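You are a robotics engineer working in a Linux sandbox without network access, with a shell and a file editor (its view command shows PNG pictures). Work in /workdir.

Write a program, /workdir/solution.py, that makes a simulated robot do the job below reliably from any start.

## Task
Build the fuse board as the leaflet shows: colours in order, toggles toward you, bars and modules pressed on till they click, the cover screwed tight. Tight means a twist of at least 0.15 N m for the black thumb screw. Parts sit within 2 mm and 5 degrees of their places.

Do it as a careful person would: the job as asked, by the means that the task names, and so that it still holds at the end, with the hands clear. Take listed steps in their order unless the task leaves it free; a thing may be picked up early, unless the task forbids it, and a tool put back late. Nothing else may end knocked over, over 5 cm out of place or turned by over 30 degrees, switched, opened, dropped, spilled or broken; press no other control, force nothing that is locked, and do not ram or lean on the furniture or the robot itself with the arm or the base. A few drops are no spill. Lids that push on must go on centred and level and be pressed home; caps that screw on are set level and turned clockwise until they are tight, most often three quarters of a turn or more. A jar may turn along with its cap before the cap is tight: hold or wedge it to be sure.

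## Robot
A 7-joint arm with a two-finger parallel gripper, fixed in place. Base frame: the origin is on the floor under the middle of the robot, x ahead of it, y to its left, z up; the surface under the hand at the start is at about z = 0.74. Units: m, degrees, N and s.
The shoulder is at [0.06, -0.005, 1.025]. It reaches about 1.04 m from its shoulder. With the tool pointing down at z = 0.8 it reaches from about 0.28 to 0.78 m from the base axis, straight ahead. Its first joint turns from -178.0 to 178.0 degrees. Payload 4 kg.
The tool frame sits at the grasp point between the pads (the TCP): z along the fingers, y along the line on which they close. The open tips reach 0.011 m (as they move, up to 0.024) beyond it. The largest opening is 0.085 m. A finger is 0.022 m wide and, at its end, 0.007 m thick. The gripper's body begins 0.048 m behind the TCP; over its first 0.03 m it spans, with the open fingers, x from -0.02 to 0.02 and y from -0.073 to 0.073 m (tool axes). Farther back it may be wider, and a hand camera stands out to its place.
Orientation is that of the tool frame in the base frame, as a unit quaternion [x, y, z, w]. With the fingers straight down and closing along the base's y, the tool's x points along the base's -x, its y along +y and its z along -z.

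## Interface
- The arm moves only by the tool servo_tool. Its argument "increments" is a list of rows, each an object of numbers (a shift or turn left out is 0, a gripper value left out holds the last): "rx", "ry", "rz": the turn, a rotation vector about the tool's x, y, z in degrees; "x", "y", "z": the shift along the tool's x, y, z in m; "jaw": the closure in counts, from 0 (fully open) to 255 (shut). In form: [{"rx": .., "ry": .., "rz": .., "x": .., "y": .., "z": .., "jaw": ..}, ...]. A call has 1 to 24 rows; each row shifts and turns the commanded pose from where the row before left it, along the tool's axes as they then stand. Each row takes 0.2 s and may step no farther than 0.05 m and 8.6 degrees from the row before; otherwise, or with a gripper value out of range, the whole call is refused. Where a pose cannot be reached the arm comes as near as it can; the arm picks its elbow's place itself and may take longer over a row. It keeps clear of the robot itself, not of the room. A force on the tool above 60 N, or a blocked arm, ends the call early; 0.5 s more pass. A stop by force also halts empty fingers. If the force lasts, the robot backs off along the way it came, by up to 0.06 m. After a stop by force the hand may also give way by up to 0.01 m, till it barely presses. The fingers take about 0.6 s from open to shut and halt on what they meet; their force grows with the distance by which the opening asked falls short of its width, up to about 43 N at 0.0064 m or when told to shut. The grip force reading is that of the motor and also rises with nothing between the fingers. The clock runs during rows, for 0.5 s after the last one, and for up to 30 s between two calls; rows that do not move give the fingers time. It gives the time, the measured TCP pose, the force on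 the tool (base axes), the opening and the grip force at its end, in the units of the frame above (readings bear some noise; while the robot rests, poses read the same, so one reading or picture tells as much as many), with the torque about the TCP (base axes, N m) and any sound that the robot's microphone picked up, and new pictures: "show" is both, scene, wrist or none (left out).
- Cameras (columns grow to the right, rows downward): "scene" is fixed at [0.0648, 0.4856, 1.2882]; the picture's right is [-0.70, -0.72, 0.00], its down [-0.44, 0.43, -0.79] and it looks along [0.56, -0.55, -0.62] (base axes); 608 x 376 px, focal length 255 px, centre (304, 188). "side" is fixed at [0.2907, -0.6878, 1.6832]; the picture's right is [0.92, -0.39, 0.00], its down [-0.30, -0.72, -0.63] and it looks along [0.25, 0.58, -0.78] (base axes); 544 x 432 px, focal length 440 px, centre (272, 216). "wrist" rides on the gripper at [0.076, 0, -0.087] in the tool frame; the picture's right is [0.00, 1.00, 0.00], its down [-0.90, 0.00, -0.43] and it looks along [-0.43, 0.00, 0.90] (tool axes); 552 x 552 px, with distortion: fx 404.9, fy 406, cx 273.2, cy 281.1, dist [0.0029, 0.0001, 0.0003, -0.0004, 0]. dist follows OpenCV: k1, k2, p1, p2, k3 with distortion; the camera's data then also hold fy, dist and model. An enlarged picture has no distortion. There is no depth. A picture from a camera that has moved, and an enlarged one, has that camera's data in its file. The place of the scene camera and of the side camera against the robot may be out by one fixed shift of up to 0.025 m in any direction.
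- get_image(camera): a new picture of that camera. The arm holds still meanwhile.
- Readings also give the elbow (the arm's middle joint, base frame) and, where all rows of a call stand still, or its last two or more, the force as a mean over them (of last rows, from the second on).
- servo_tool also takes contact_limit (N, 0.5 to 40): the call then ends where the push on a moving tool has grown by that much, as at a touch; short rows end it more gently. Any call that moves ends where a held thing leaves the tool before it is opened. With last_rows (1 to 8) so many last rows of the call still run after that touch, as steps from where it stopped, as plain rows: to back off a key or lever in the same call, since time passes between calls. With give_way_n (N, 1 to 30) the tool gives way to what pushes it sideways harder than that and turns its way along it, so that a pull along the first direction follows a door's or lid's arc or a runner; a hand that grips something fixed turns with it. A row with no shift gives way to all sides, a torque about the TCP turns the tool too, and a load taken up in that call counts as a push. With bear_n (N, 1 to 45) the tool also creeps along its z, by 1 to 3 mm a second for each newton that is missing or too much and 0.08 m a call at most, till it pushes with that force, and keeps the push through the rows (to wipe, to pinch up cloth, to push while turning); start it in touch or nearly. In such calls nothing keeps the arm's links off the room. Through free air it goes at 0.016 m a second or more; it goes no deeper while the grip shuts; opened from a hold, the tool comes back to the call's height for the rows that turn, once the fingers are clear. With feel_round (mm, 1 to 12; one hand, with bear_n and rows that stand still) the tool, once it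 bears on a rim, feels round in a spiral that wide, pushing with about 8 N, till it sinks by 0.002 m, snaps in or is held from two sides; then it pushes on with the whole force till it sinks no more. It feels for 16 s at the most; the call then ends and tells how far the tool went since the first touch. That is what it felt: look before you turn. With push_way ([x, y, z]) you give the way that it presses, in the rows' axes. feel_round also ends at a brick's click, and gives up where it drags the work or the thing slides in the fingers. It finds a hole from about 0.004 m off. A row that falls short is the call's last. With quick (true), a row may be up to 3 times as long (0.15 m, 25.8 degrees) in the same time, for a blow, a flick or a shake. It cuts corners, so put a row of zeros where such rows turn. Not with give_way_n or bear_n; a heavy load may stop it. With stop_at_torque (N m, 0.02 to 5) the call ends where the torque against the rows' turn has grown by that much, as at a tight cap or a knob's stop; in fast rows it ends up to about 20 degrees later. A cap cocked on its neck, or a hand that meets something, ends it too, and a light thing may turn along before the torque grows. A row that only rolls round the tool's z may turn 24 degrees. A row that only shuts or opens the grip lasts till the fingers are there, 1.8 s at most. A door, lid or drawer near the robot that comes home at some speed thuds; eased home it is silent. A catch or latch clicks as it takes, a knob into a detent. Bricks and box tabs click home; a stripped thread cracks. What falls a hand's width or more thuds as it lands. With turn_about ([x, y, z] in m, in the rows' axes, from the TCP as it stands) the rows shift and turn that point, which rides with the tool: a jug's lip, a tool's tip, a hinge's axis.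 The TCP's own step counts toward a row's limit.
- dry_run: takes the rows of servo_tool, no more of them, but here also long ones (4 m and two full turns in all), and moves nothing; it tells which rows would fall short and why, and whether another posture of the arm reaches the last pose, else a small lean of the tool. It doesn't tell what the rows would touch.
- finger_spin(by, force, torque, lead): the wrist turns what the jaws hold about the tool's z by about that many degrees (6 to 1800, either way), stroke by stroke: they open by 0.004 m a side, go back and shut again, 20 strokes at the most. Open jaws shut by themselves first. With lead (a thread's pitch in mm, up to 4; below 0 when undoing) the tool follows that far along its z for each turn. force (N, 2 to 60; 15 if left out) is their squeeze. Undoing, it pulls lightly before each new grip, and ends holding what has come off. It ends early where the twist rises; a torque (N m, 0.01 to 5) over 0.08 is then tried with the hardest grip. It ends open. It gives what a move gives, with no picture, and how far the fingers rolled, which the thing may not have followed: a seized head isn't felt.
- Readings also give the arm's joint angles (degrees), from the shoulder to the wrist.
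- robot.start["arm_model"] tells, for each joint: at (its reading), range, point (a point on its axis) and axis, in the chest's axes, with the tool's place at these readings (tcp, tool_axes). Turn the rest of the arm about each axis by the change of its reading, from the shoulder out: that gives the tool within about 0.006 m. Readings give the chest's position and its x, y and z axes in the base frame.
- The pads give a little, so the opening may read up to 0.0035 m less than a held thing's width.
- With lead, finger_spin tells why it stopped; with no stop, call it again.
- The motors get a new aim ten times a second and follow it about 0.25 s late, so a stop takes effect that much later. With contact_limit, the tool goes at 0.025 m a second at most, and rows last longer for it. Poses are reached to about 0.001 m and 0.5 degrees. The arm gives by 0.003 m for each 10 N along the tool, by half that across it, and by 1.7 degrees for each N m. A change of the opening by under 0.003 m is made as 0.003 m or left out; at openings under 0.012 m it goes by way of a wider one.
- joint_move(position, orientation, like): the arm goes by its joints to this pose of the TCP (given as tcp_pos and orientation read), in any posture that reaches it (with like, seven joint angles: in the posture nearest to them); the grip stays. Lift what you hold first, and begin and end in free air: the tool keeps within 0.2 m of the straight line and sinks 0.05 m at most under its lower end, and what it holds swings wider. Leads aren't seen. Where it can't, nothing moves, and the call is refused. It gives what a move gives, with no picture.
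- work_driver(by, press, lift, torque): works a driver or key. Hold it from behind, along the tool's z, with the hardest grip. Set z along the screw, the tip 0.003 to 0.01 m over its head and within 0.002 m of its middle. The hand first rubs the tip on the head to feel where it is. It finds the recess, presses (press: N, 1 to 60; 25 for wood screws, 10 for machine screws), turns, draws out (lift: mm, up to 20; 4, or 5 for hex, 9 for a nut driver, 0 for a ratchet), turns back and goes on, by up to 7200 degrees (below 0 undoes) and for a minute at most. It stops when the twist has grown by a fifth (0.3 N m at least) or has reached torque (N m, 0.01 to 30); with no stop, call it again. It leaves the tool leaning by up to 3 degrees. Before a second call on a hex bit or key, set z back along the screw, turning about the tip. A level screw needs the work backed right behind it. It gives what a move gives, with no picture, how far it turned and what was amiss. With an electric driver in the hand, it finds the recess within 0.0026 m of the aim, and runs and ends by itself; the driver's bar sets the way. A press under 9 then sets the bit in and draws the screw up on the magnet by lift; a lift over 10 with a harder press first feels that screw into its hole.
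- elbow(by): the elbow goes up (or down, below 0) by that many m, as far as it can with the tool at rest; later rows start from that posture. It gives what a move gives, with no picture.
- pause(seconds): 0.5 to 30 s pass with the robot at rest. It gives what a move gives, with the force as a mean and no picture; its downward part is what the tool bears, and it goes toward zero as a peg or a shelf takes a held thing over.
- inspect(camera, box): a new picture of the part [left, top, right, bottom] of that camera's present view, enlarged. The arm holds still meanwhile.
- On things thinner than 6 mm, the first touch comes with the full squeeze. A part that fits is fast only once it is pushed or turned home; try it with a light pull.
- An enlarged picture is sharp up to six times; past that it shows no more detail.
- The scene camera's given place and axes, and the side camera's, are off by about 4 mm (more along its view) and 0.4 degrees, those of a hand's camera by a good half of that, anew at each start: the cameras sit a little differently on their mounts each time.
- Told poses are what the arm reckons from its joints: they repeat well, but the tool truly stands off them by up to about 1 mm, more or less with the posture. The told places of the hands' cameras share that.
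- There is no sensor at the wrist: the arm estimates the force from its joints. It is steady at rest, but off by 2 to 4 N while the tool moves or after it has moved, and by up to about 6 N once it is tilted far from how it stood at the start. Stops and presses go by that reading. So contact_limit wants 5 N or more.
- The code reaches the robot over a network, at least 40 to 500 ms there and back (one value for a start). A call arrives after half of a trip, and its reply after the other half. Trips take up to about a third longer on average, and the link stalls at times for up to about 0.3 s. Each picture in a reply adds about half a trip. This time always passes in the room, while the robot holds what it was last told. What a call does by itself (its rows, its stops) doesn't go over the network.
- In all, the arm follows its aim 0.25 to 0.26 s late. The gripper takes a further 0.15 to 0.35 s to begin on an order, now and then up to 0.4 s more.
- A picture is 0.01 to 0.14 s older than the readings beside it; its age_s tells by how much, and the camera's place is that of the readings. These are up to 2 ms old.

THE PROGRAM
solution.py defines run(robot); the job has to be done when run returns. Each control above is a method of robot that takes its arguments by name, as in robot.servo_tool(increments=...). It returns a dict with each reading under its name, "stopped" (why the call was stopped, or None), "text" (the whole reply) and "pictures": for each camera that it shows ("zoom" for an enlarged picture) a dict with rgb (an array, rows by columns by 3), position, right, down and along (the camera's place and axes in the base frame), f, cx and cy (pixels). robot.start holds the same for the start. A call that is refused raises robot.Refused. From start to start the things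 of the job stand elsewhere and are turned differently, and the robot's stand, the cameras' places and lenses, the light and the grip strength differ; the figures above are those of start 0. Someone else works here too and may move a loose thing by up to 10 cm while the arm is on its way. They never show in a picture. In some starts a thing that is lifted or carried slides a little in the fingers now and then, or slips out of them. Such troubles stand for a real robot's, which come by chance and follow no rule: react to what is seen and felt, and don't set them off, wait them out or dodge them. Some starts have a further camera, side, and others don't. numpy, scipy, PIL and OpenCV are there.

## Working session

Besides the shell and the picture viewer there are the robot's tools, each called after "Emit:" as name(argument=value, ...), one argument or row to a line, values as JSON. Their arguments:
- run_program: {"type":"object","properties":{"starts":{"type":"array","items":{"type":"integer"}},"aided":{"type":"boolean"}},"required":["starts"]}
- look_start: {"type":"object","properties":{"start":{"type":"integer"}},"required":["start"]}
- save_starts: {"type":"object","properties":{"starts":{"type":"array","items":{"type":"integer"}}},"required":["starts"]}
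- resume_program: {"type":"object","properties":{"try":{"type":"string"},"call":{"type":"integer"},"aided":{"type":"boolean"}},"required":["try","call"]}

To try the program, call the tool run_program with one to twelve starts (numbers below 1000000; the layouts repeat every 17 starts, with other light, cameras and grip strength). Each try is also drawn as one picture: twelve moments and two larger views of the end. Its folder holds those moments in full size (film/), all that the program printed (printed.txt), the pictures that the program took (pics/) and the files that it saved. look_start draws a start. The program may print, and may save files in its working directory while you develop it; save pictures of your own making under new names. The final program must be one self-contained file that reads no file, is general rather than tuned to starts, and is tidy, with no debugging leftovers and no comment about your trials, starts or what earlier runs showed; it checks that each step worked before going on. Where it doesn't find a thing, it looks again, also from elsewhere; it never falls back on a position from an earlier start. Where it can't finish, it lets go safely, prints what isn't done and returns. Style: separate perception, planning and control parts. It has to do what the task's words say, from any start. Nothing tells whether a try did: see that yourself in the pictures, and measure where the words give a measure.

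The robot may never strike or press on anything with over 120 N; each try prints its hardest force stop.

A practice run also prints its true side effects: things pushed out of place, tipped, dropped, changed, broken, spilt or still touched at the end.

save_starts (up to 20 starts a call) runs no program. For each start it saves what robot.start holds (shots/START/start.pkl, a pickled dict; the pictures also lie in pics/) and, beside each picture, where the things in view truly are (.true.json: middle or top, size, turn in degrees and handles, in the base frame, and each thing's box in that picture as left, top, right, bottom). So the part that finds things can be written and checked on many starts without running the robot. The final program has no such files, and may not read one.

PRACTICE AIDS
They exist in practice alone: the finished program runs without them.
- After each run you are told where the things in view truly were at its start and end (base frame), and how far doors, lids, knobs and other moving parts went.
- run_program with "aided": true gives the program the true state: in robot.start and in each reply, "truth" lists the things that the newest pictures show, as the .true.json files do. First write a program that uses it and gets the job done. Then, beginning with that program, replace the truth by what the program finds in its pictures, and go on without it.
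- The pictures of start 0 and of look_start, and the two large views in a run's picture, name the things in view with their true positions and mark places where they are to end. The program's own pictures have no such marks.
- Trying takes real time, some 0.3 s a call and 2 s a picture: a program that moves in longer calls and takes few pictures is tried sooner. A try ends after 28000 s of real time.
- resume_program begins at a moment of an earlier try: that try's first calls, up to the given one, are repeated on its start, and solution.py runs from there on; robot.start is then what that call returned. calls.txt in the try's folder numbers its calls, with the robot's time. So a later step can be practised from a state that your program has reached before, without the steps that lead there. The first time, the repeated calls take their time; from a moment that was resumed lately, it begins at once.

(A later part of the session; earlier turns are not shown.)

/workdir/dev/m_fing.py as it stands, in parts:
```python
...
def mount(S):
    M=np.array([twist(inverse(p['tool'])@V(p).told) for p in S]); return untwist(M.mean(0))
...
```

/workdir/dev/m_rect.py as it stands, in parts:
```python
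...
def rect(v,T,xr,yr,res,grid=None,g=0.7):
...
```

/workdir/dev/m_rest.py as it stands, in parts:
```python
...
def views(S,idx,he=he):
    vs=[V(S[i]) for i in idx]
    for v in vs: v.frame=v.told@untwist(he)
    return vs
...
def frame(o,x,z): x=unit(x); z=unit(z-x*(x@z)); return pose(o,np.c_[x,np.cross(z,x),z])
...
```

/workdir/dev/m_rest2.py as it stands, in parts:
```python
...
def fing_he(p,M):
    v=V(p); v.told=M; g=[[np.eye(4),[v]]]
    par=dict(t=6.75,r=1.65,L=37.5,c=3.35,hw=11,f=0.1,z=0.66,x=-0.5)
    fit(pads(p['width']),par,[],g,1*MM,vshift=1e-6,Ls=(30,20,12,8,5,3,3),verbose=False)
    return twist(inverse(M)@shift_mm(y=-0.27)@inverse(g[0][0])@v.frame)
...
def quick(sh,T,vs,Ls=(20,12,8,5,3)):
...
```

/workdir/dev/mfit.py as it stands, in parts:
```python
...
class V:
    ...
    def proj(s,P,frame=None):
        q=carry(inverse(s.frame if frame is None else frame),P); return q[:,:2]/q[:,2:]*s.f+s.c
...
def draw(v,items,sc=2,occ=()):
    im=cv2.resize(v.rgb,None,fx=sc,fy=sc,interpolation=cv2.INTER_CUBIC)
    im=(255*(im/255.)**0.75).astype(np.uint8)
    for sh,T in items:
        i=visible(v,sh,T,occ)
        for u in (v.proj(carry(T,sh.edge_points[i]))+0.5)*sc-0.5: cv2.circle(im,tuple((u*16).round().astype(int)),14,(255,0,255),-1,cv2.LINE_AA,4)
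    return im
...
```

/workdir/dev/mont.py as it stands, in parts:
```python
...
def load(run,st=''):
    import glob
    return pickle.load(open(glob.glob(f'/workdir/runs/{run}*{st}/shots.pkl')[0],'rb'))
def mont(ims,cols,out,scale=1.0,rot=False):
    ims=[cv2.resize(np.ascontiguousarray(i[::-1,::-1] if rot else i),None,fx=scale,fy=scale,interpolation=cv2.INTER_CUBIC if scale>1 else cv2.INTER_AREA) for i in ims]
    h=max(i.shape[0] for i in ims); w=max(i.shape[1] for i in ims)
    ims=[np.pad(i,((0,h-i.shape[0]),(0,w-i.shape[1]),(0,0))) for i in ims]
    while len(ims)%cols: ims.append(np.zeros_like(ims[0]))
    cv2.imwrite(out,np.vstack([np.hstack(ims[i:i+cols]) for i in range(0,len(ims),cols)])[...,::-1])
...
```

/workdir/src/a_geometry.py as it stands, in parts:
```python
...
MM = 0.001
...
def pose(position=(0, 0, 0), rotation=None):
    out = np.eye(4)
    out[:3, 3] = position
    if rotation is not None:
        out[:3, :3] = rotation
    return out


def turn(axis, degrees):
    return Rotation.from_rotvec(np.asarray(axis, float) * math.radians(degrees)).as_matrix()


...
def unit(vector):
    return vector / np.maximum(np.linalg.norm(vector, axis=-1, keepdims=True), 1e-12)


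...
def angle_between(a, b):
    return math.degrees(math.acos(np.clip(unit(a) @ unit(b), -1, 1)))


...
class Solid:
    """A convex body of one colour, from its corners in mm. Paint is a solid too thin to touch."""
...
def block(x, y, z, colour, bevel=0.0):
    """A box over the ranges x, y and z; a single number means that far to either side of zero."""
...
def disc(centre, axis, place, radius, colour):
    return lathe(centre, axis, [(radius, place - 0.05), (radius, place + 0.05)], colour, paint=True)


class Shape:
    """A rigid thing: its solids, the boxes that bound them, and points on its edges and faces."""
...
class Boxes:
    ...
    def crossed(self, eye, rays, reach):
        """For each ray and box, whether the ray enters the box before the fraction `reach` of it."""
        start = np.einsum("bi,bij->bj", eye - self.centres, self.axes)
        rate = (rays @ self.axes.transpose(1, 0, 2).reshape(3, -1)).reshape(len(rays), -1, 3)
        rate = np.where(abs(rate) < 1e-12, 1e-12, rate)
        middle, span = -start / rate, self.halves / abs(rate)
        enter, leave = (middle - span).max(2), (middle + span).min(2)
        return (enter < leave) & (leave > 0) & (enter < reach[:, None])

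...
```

View /workdir/v/a.png

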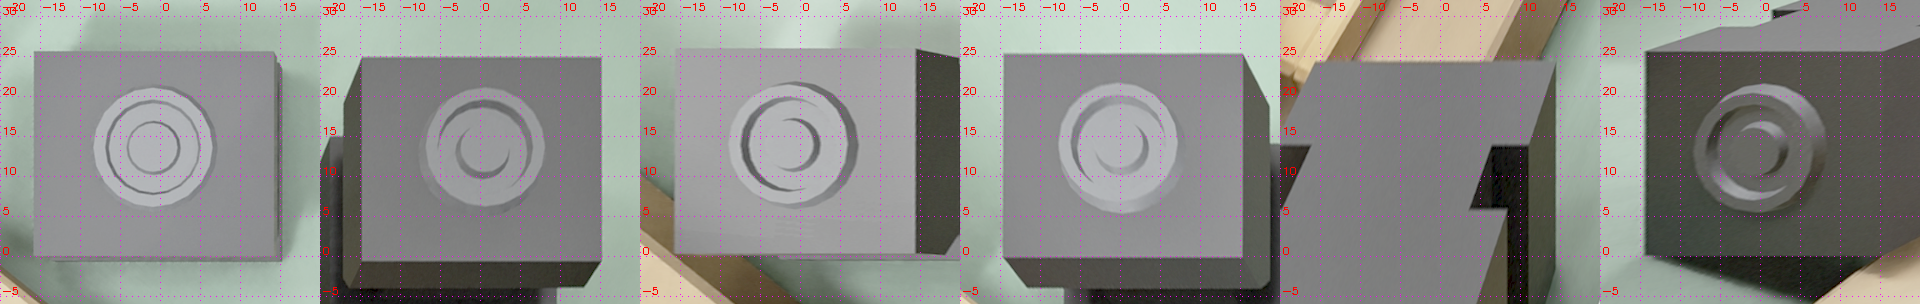

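View /workdir/v/b.png

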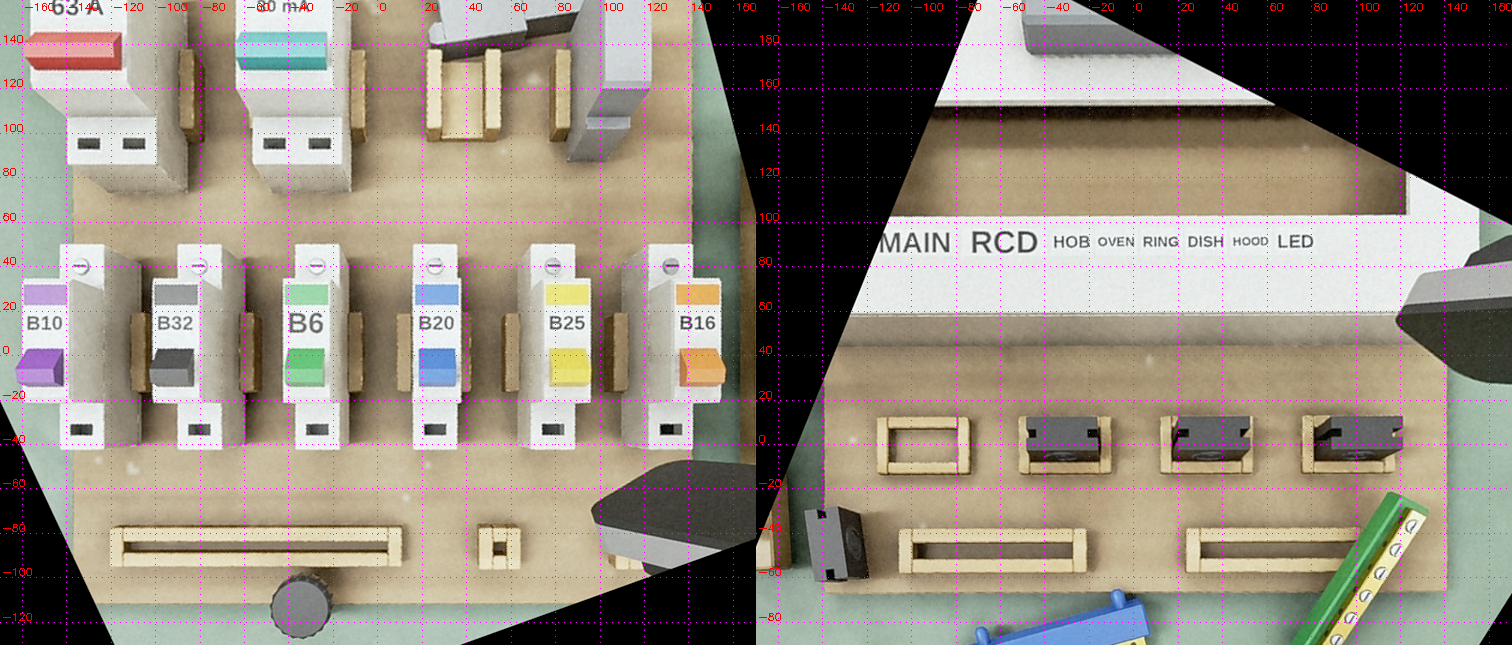

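```bash
cd /workdir/dev && cat > m_tray.py <<'EOF'
from m_rect import *
def pen(x,y,ox,oy,t,z0,z1):
    return [block((x-ox,x+ox),(y+s*(oy-t),y+s*oy),(z0,z1),'wood') for s in (-1,1)]+[block((x+s*(ox-t),x+s*ox),(y-oy+t,y+oy-t),(z0,z1),'wood') for s in (-1,1)]
def tray1(p):
    p=P(p); S=[block(p.hx,(p.y0,p.y1),(0,p.h),'wood')]
    for x,y,w in [(47*k,0,p.g) for k in (-2.5,-1.5,-.5,.5,1.5,2.5)]+[(92.5,114,p.g),(36.5,114,p.g),(-31.5,114,p.g+9),(-105.5,114,p.g+9)]:
        S+=[block((x+s*w,x+s*(w+p.t)),(y-p.l,y+p.l),(p.h,p.wz),'wood') for s in (-1,1)]+[block((x-w,x+w),(y-p.l,y+p.l),(p.h,p.fz),'wood')]
    S+=pen(p.cx,p.cy,p.cl,p.cw,6,p.h,p.cz)
    for x in (p.s1,p.s2): S+=pen(x,p.cy,p.sw,p.sw,6,p.h,p.sz)
    return S
def tray2(p):
    p=P(p); S=[block(p.hx,(p.y0,p.y1),(0,p.h),'wood')]
    for x in (-96,-32,32,96): S+=pen(x,0,p.el,p.ew,p.t,p.h,p.ez)
    for x in (-p.bx,p.bx): S+=pen(x,p.by,p.bl,p.bw,p.t2,p.h,p.bz)
    return S
def cover(p):
    p=P(p); t=3
    S=[block(p.x,(-p.y,p.w0),(p.h-t,p.h),'white'),block(p.x,(p.w1,p.y),(p.h-t,p.h),'white')]
    for s in (-1,1):
        S+=[block((s*p.wx,s*p.x),(p.w0,p.w1),(p.h-t,p.h),'white'),block(p.x,(s*(p.y-t),s*p.y),(0,p.h-t),'white'),block((s*(p.x-t),s*p.x),p.y-t,(0,p.h-t),'white'),disc((s*p.sx,p.sy),2,p.h,p.sr,'black')]
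    S.append(Solid([(sx*a,p.hy+sy*b,z) for a,b,z in ((p.hl,p.hw,p.h),(p.hl,p.hw,p.hz-p.hc),(p.hl-p.hc,p.hw-p.hc,p.hz)) for sx in (-1,1) for sy in (-1,1)],'grey'))
    return S
if __name__=='__main__':
    S=load('008','start0'); S4=load('0','start21'); h=fing_he(S4[12],mount(S4[1:]))
    ims=[]
    par=dict(hx=139,y0=-112,y1=160,h=9,g=9.6,t=6,l=17.3,wz=26,fz=16,cx=-55,cy=-86,cl=65,cw=9,cz=17,s1=53,s2=113,sw=9,sz=24)
    S5=load('005')
    g=[[pose((0.654,0.2412,0.74),turn(Z,-90)),views(S,[24,25,26,31])+views(S5,[3,4,6,10,11])]]
    par,_=fit(tray1,par,list(par),g,2*MM,he=he,vshift=0.4*MM,Ls=(8,8,8,8,5,3,3)); ims+=[draw(v,[(Shape(tray1(par),2.5*MM),g[0][0])],1) for v in g[0][1][1:2]]
    T=quick(Shape(tray1(par),2.5*MM),pose((0.604,0.2412,0.74),turn(Z,-90)),views(S4,[4,9,10],h),(8,5,3)); ims.append(draw(views(S4,[9],h)[0],[(Shape(tray1(par),2.5*MM),T)],1))
    par=dict(hx=139,y0=-67,y1=220,h=9,el=21,ew=13,t=5.5,ez=16,bx=64,by=-47,bl=42,bw=9.5,t2=6,bz=18)
    g=[[pose((0.606,-0.379,0.74),turn(Z,-93)),views(S,[27,28,29,19])+views(S5,[20,21,22,24,25])]]
    par,_=fit(tray2,par,list(par),g,2*MM,he=he,vshift=0.4*MM,Ls=(8,8,8,8,5,3,3)); ims+=[draw(v,[(Shape(tray2(par),2.5*MM),g[0][0])],1) for v in g[0][1][2:4]]
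    par=dict(x=137,y=84,h=40,w0=-45,w1=1,wx=109,sx=123,sy=-22,sr=3.5,hy=25,hl=42,hw=7,hz=55,hc=3)
    g=[[pose((0.736,-0.386,0.749),turn(Z,-93)),views(S,[17,18,19,20,21,22,23,28])]]
    par,_=fit(cover,par,list(par),g,2*MM,he=he,vshift=0.4*MM,Ls=(14,8,8,8,8,5,3,3)); ims+=[draw(v,[(Shape(cover(par),2.5*MM),g[0][0])],1) for v in [g[0][1][k] for k in (2,6)]]
    ims+=[S4[i]['rgb'] for i in (7,9)]
    mont(ims,4,'/workdir/v/a.png',0.85)
EOF
python m_tray.py
```

```text
med res 0.42 n 12384 he [ 2.22 -2.47  3.03] [-0.01  0.03  0.05] vs [0.3  0.2  0.13]
{'hx': 142.14, 'y0': -113.24, 'y1': 161.37, 'h': 8.84, 'g': 9.68, 't': 6.23, 'l': 16.92, 'wz': 26.03, 'fz': 14.38, 'cx': -56.09, 'cy': -86.04, 'cl': 65.22, 'cw': 8.64, 'cz': 15.49, 's1': 52.29, 's2': 112.85, 'sw': 9.09, 'sz': 22.2}
 pose [654.71 241.3  740.22] [-89.95   0.01   0.05]Traceback (most recent call last):
  File "/workdir/dev/m_tray.py", line 30, in <module>
    T=quick(Shape(tray1(par),2.5*MM),pose((0.604,0.2412,0.74),turn(Z,-90)),views(S4,[4,9,10],h),(8,5,3)); ims.append(draw(views(S4,[9],h)[0],[(Shape(tray1(par),2.5*MM),T)],1))
  File "/workdir/dev/m_rest2.py", line 19, in quick
    i=visible(v,sh,T)
  File "/workdir/dev/mfit.py", line 19, in visible
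    i=np.nonzero(ok)[0]; i=i[~sh.hides(eye,P[i])]
                              ~~~~~~~~^^^^^^^^^^
  File "<string>", line 192, in hides
  File "<string>", line 240, in crossed
ValueError: cannot reshape array of size 0 into shape (0,newaxis,3)
```

View /workdir/v/a.png

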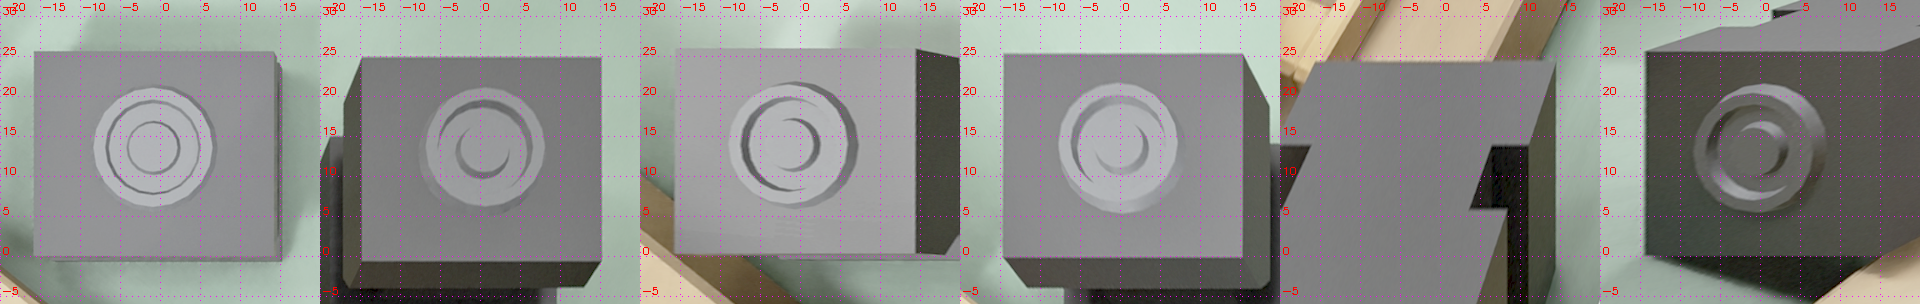

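```bash
cd /workdir/dev && sed -i 's/.reshape(len(rays), -1, 3)/.reshape(len(rays), len(self), 3)/' ../src/a_geometry.py && sed -i 's/views(S4,\[4,9,10\],h)/views(S4,[4,6,7],h)/; s/views(S4,\[9\],h)/views(S4,[7],h)/; s/for i in (7,9)/for i in (9,8)/' m_tray.py && python m_tray.py
```

```text
med res 0.42 n 12384 he [ 2.22 -2.47  3.03] [-0.01  0.03  0.05] vs [0.3  0.2  0.13]
{'hx': 142.14, 'y0': -113.24, 'y1': 161.37, 'h': 8.84, 'g': 9.68, 't': 6.23, 'l': 16.92, 'wz': 26.03, 'fz': 14.38, 'cx': -56.09, 'cy': -86.04, 'cl': 65.22, 'cw': 8.64, 'cz': 15.49, 's1': 52.29, 's2': 112.85, 'sw': 9.09, 'sz': 22.2}
 pose [654.71 241.3  740.22] [-89.95   0.01   0.05]
med res 0.24 n 9585 he [ 2.22 -2.47  3.03] [-0.01  0.03  0.05] vs [0.22 0.23 0.18]
{'hx': 142.31, 'y0': -66.99, 'y1': 211.46, 'h': 7.82, 'el': 20.8, 'ew': 12.58, 't': 4.82, 'ez': 12.08, 'bx': 64.02, 'by': -47.81, 'bl': 41.75, 'bw': 9.68, 't2': 5.92, 'bz': 16.65}
 pose [ 606.52 -380.21  741.42] [-92.96  -0.01   0.91]
med res 0.09 n 8029 he [ 2.22 -2.47  3.03] [-0.01  0.03  0.05] vs [0.14 0.31 0.15]
{'x': 136.88, 'y': 83.88, 'h': 36.6, 'w0': -45.14, 'w1': 1.67, 'wx': 108.84, 'sx': 122.98, 'sy': -21.8, 'sr': 3.11, 'hy': 25.23, 'hl': 44.94, 'hw': 6.99, 'hz': 54.57, 'hc': 2.0}
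 pose [ 735.79 -386.87  749.07] [-92.98  -0.02  -0.02]
```

View /workdir/v/a.png

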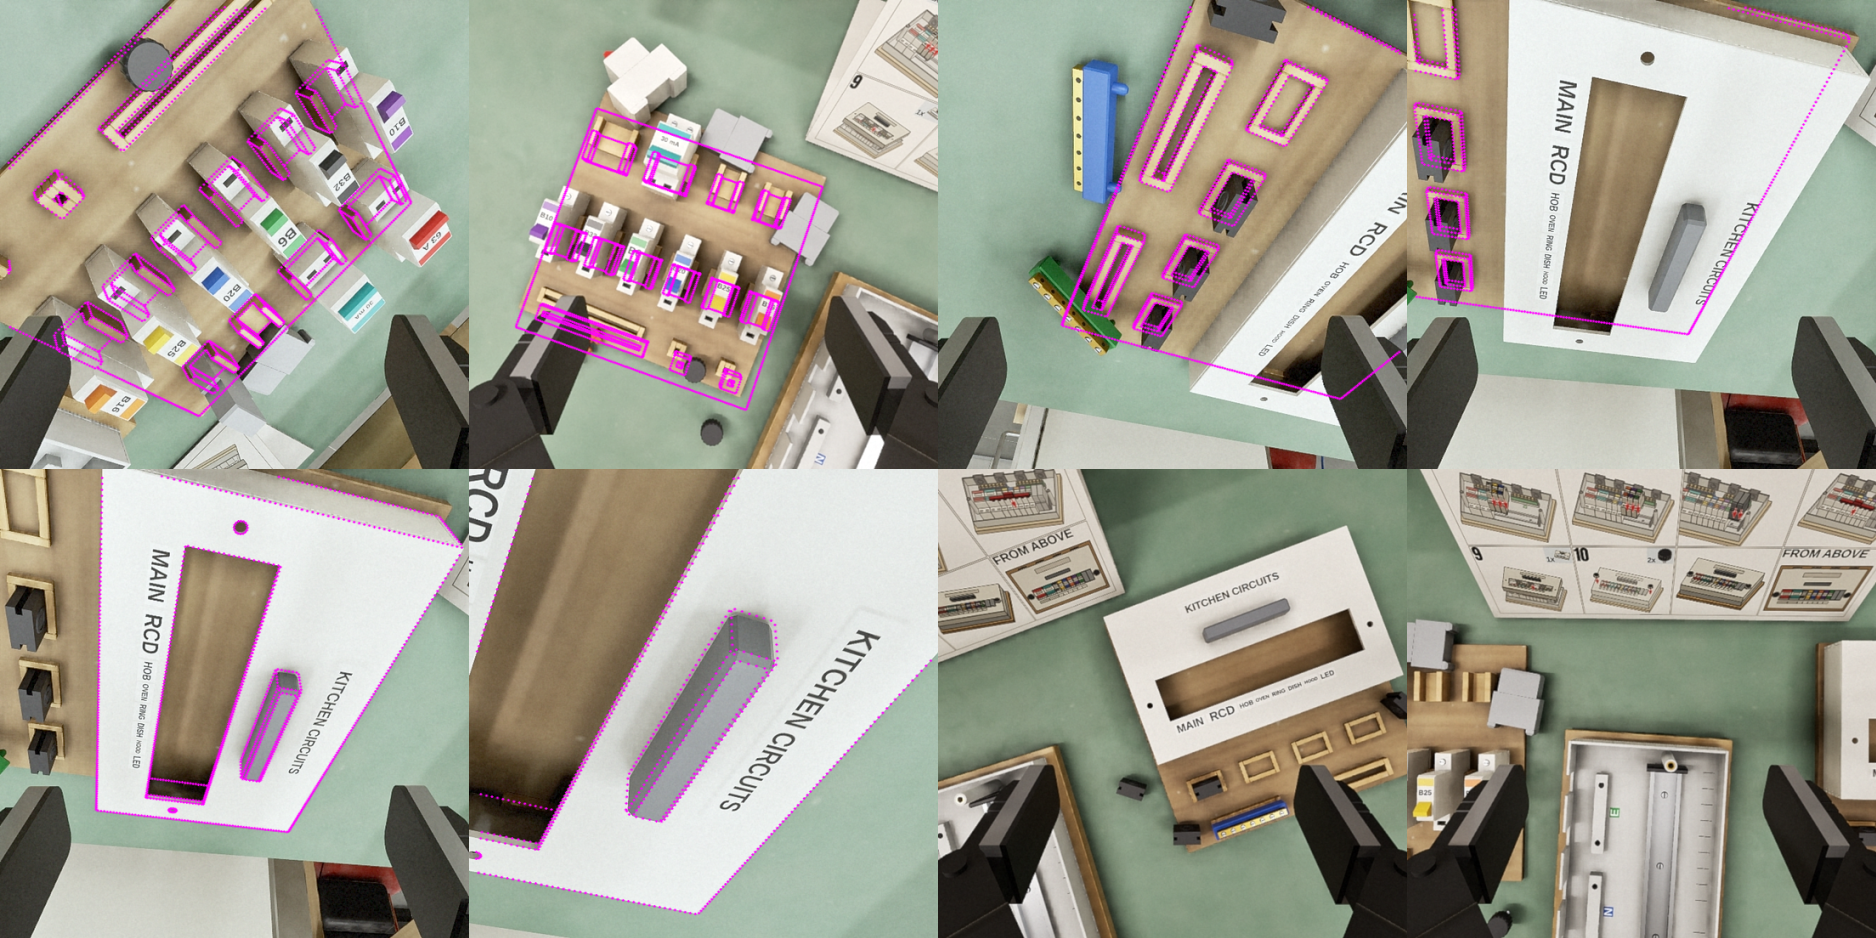

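```bash
cd /workdir/dev && cat > m_leaf.py <<'EOF'
from m_rect import *
S4=load('0','start21'); h=fing_he(S4[12],mount(S4[1:])); v=views(S4,[8,11,3,9,7],h)
sift=cv2.SIFT_create(); K=[sift.detectAndCompute(cv2.cvtColor(x.rgb,cv2.COLOR_RGB2GRAY),None) for x in v]
Pn=[]
for a,b in ((0,1),(0,3),(0,4)):
  for mm in [m1 for m1,m2 in cv2.BFMatcher().knnMatch(K[a][1],K[b][1],k=2) if m1.distance<0.7*m2.distance]:
    p=tri((v[a],K[a][0][mm.queryIdx].pt),(v[b],K[b][0][mm.trainIdx].pt))
    if np.linalg.norm(v[a].proj(p[None])[0]-K[a][0][mm.queryIdx].pt)<1 and p[0]>0.78 and abs(p[1])<0.3 and 0.74<p[2]<1.1: Pn.append(p)
Pn=np.array(Pn); 
for it in range(5):
    c=Pn.mean(0); n=np.linalg.svd(Pn-c)[2][2]; r=abs((Pn-c)@n); Pn=Pn[r<max(2.5*np.median(r),0.001)]
print(len(Pn),c*1000,n,np.degrees(np.arccos(abs(n[2]))))
def onp(v,uv): o,d=ray(v,uv); return o+d*((c-o)@n)/(d@n)
print([onp(v[0],q)*1000 for q in ((103.5,174),(522,177.6),(0,21))])
S=load('0','start27'); h=fing_he(S[12],mount(S[1:])); v=views(S,[11,8],h)
print(pl(v[1],(276,100),0.74))
import pickle
s=pickle.load(open('/workdir/shots/4/start.pkl','rb'))['pictures']['scene']; sv=V(s)
F=frame(c,-Y,-n*np.sign(n[0]))
mont([rect(sv,F,(-300,300),(-150,400),1.2,50),s['rgb']],2,'/workdir/v/a.png',1)
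EOF
python m_leaf.py
```

```text
/workdir/dev/m_leaf.py:11: RuntimeWarning: Mean of empty slice.
  c=Pn.mean(0); n=np.linalg.svd(Pn-c)[2][2]; r=abs((Pn-c)@n); Pn=Pn[r<max(2.5*np.median(r),0.001)]
numpy/_core/_methods.py:144: RuntimeWarning: invalid value encountered in scalar divide
  ret = ret.dtype.type(ret / rcount)
Traceback (most recent call last):
  File "/workdir/dev/m_leaf.py", line 11, in <module>
    c=Pn.mean(0); n=np.linalg.svd(Pn-c)[2][2]; r=abs((Pn-c)@n); Pn=Pn[r<max(2.5*np.median(r),0.001)]
                    ~~~~~~~~~~~~~^^^^^^
numpy.linalg.LinAlgError: 1-dimensional array given. Array must be at least two-dimensional
```

View /workdir/v/a.png

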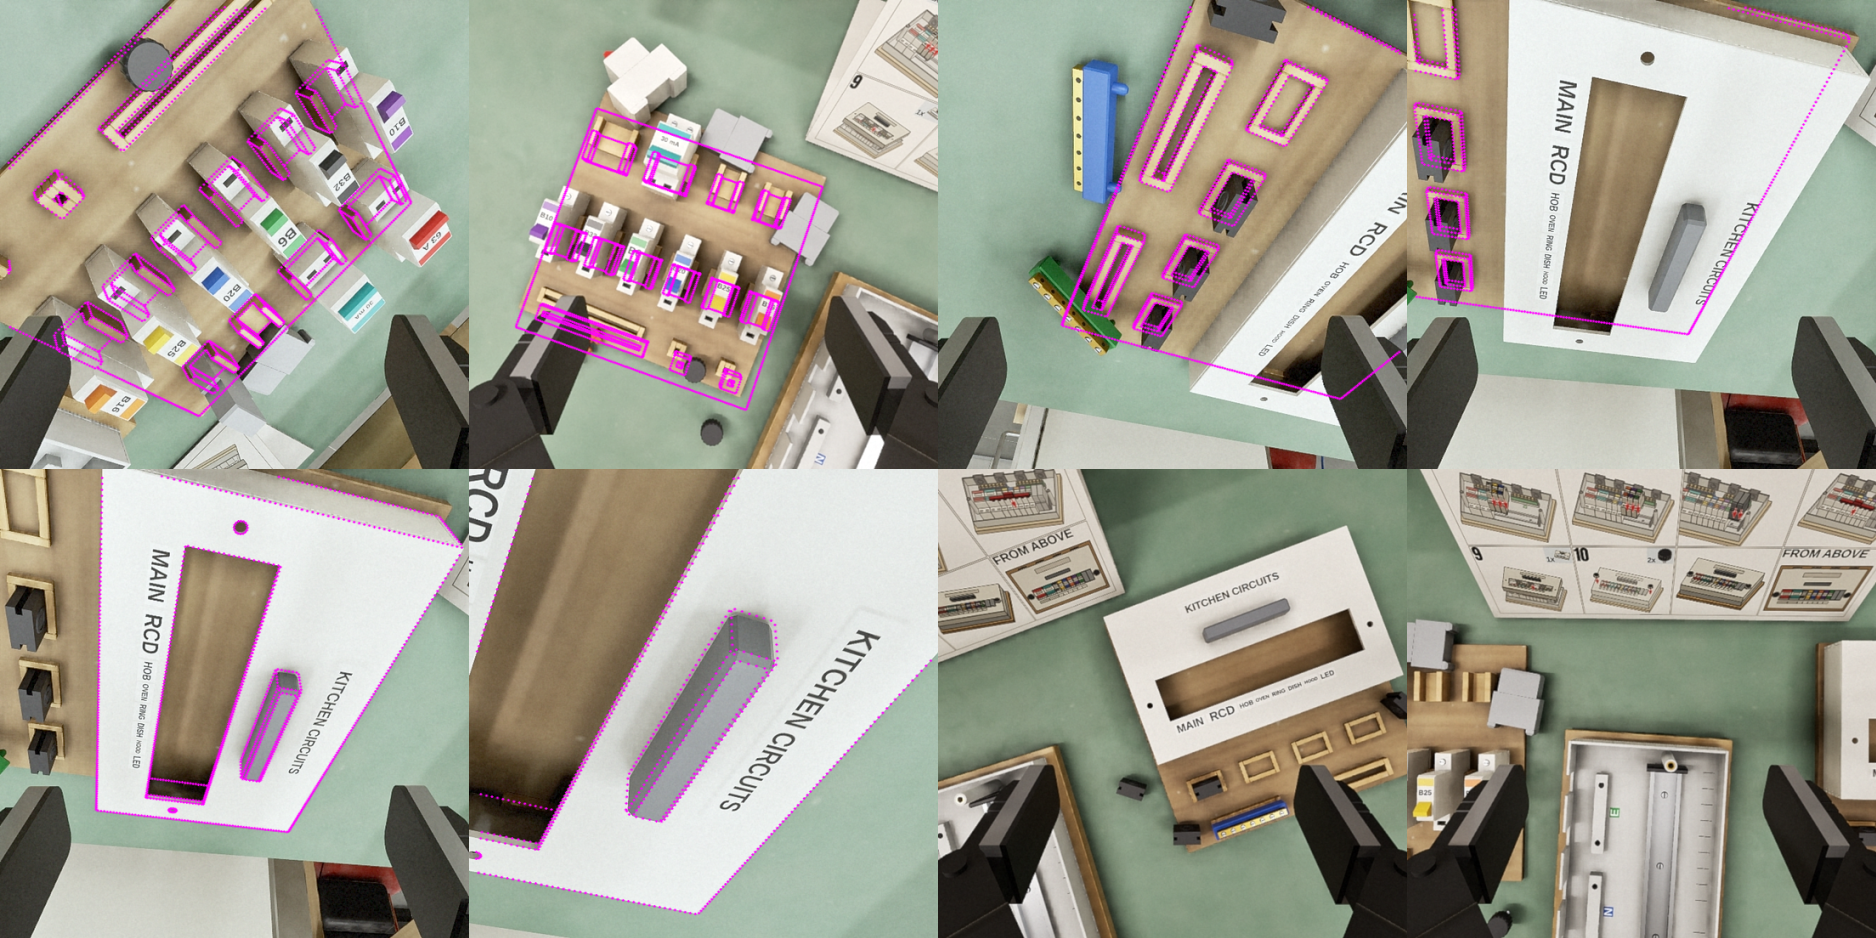

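```bash
cd /workdir/dev && cat > m_leaf.py <<'EOF'
from m_rect import *
S4=load('0','start21'); h=fing_he(S4[12],mount(S4[1:])); v=views(S4,[8,11,9,7],h)
a,b=pl(v[0],(103.5,174),0.742),pl(v[0],(522,177.6),0.742); print(a*1000,b*1000,np.linalg.norm(a-b))
x=unit(b-a); o,d=ray(v[0],(0,21)); p=o+d*((a-o)@x)/(d@x); print(p*1000,angle_between(p-a,Z))
import pickle
s=pickle.load(open('/workdir/shots/4/start.pkl','rb'))['pictures']['scene']; sv=V(s)
F=frame((a+b)/2,x,np.cross(x,p-a))
mont([rect(sv,F,(-280,280),(-30,400),1.4,50),rect(v[1],F,(-280,280),(-30,400),1.4,50),rect(v[0],F,(-280,280),(-30,400),1.4,50)],3,'/workdir/v/a.png',1)
EOF
python m_leaf.py
```

```text
[826.31 131.22 742.  ] [ 803.36 -292.94  742.  ] 0.42477539798010316
[877.53 128.45 898.84] 18.112157462762575
```

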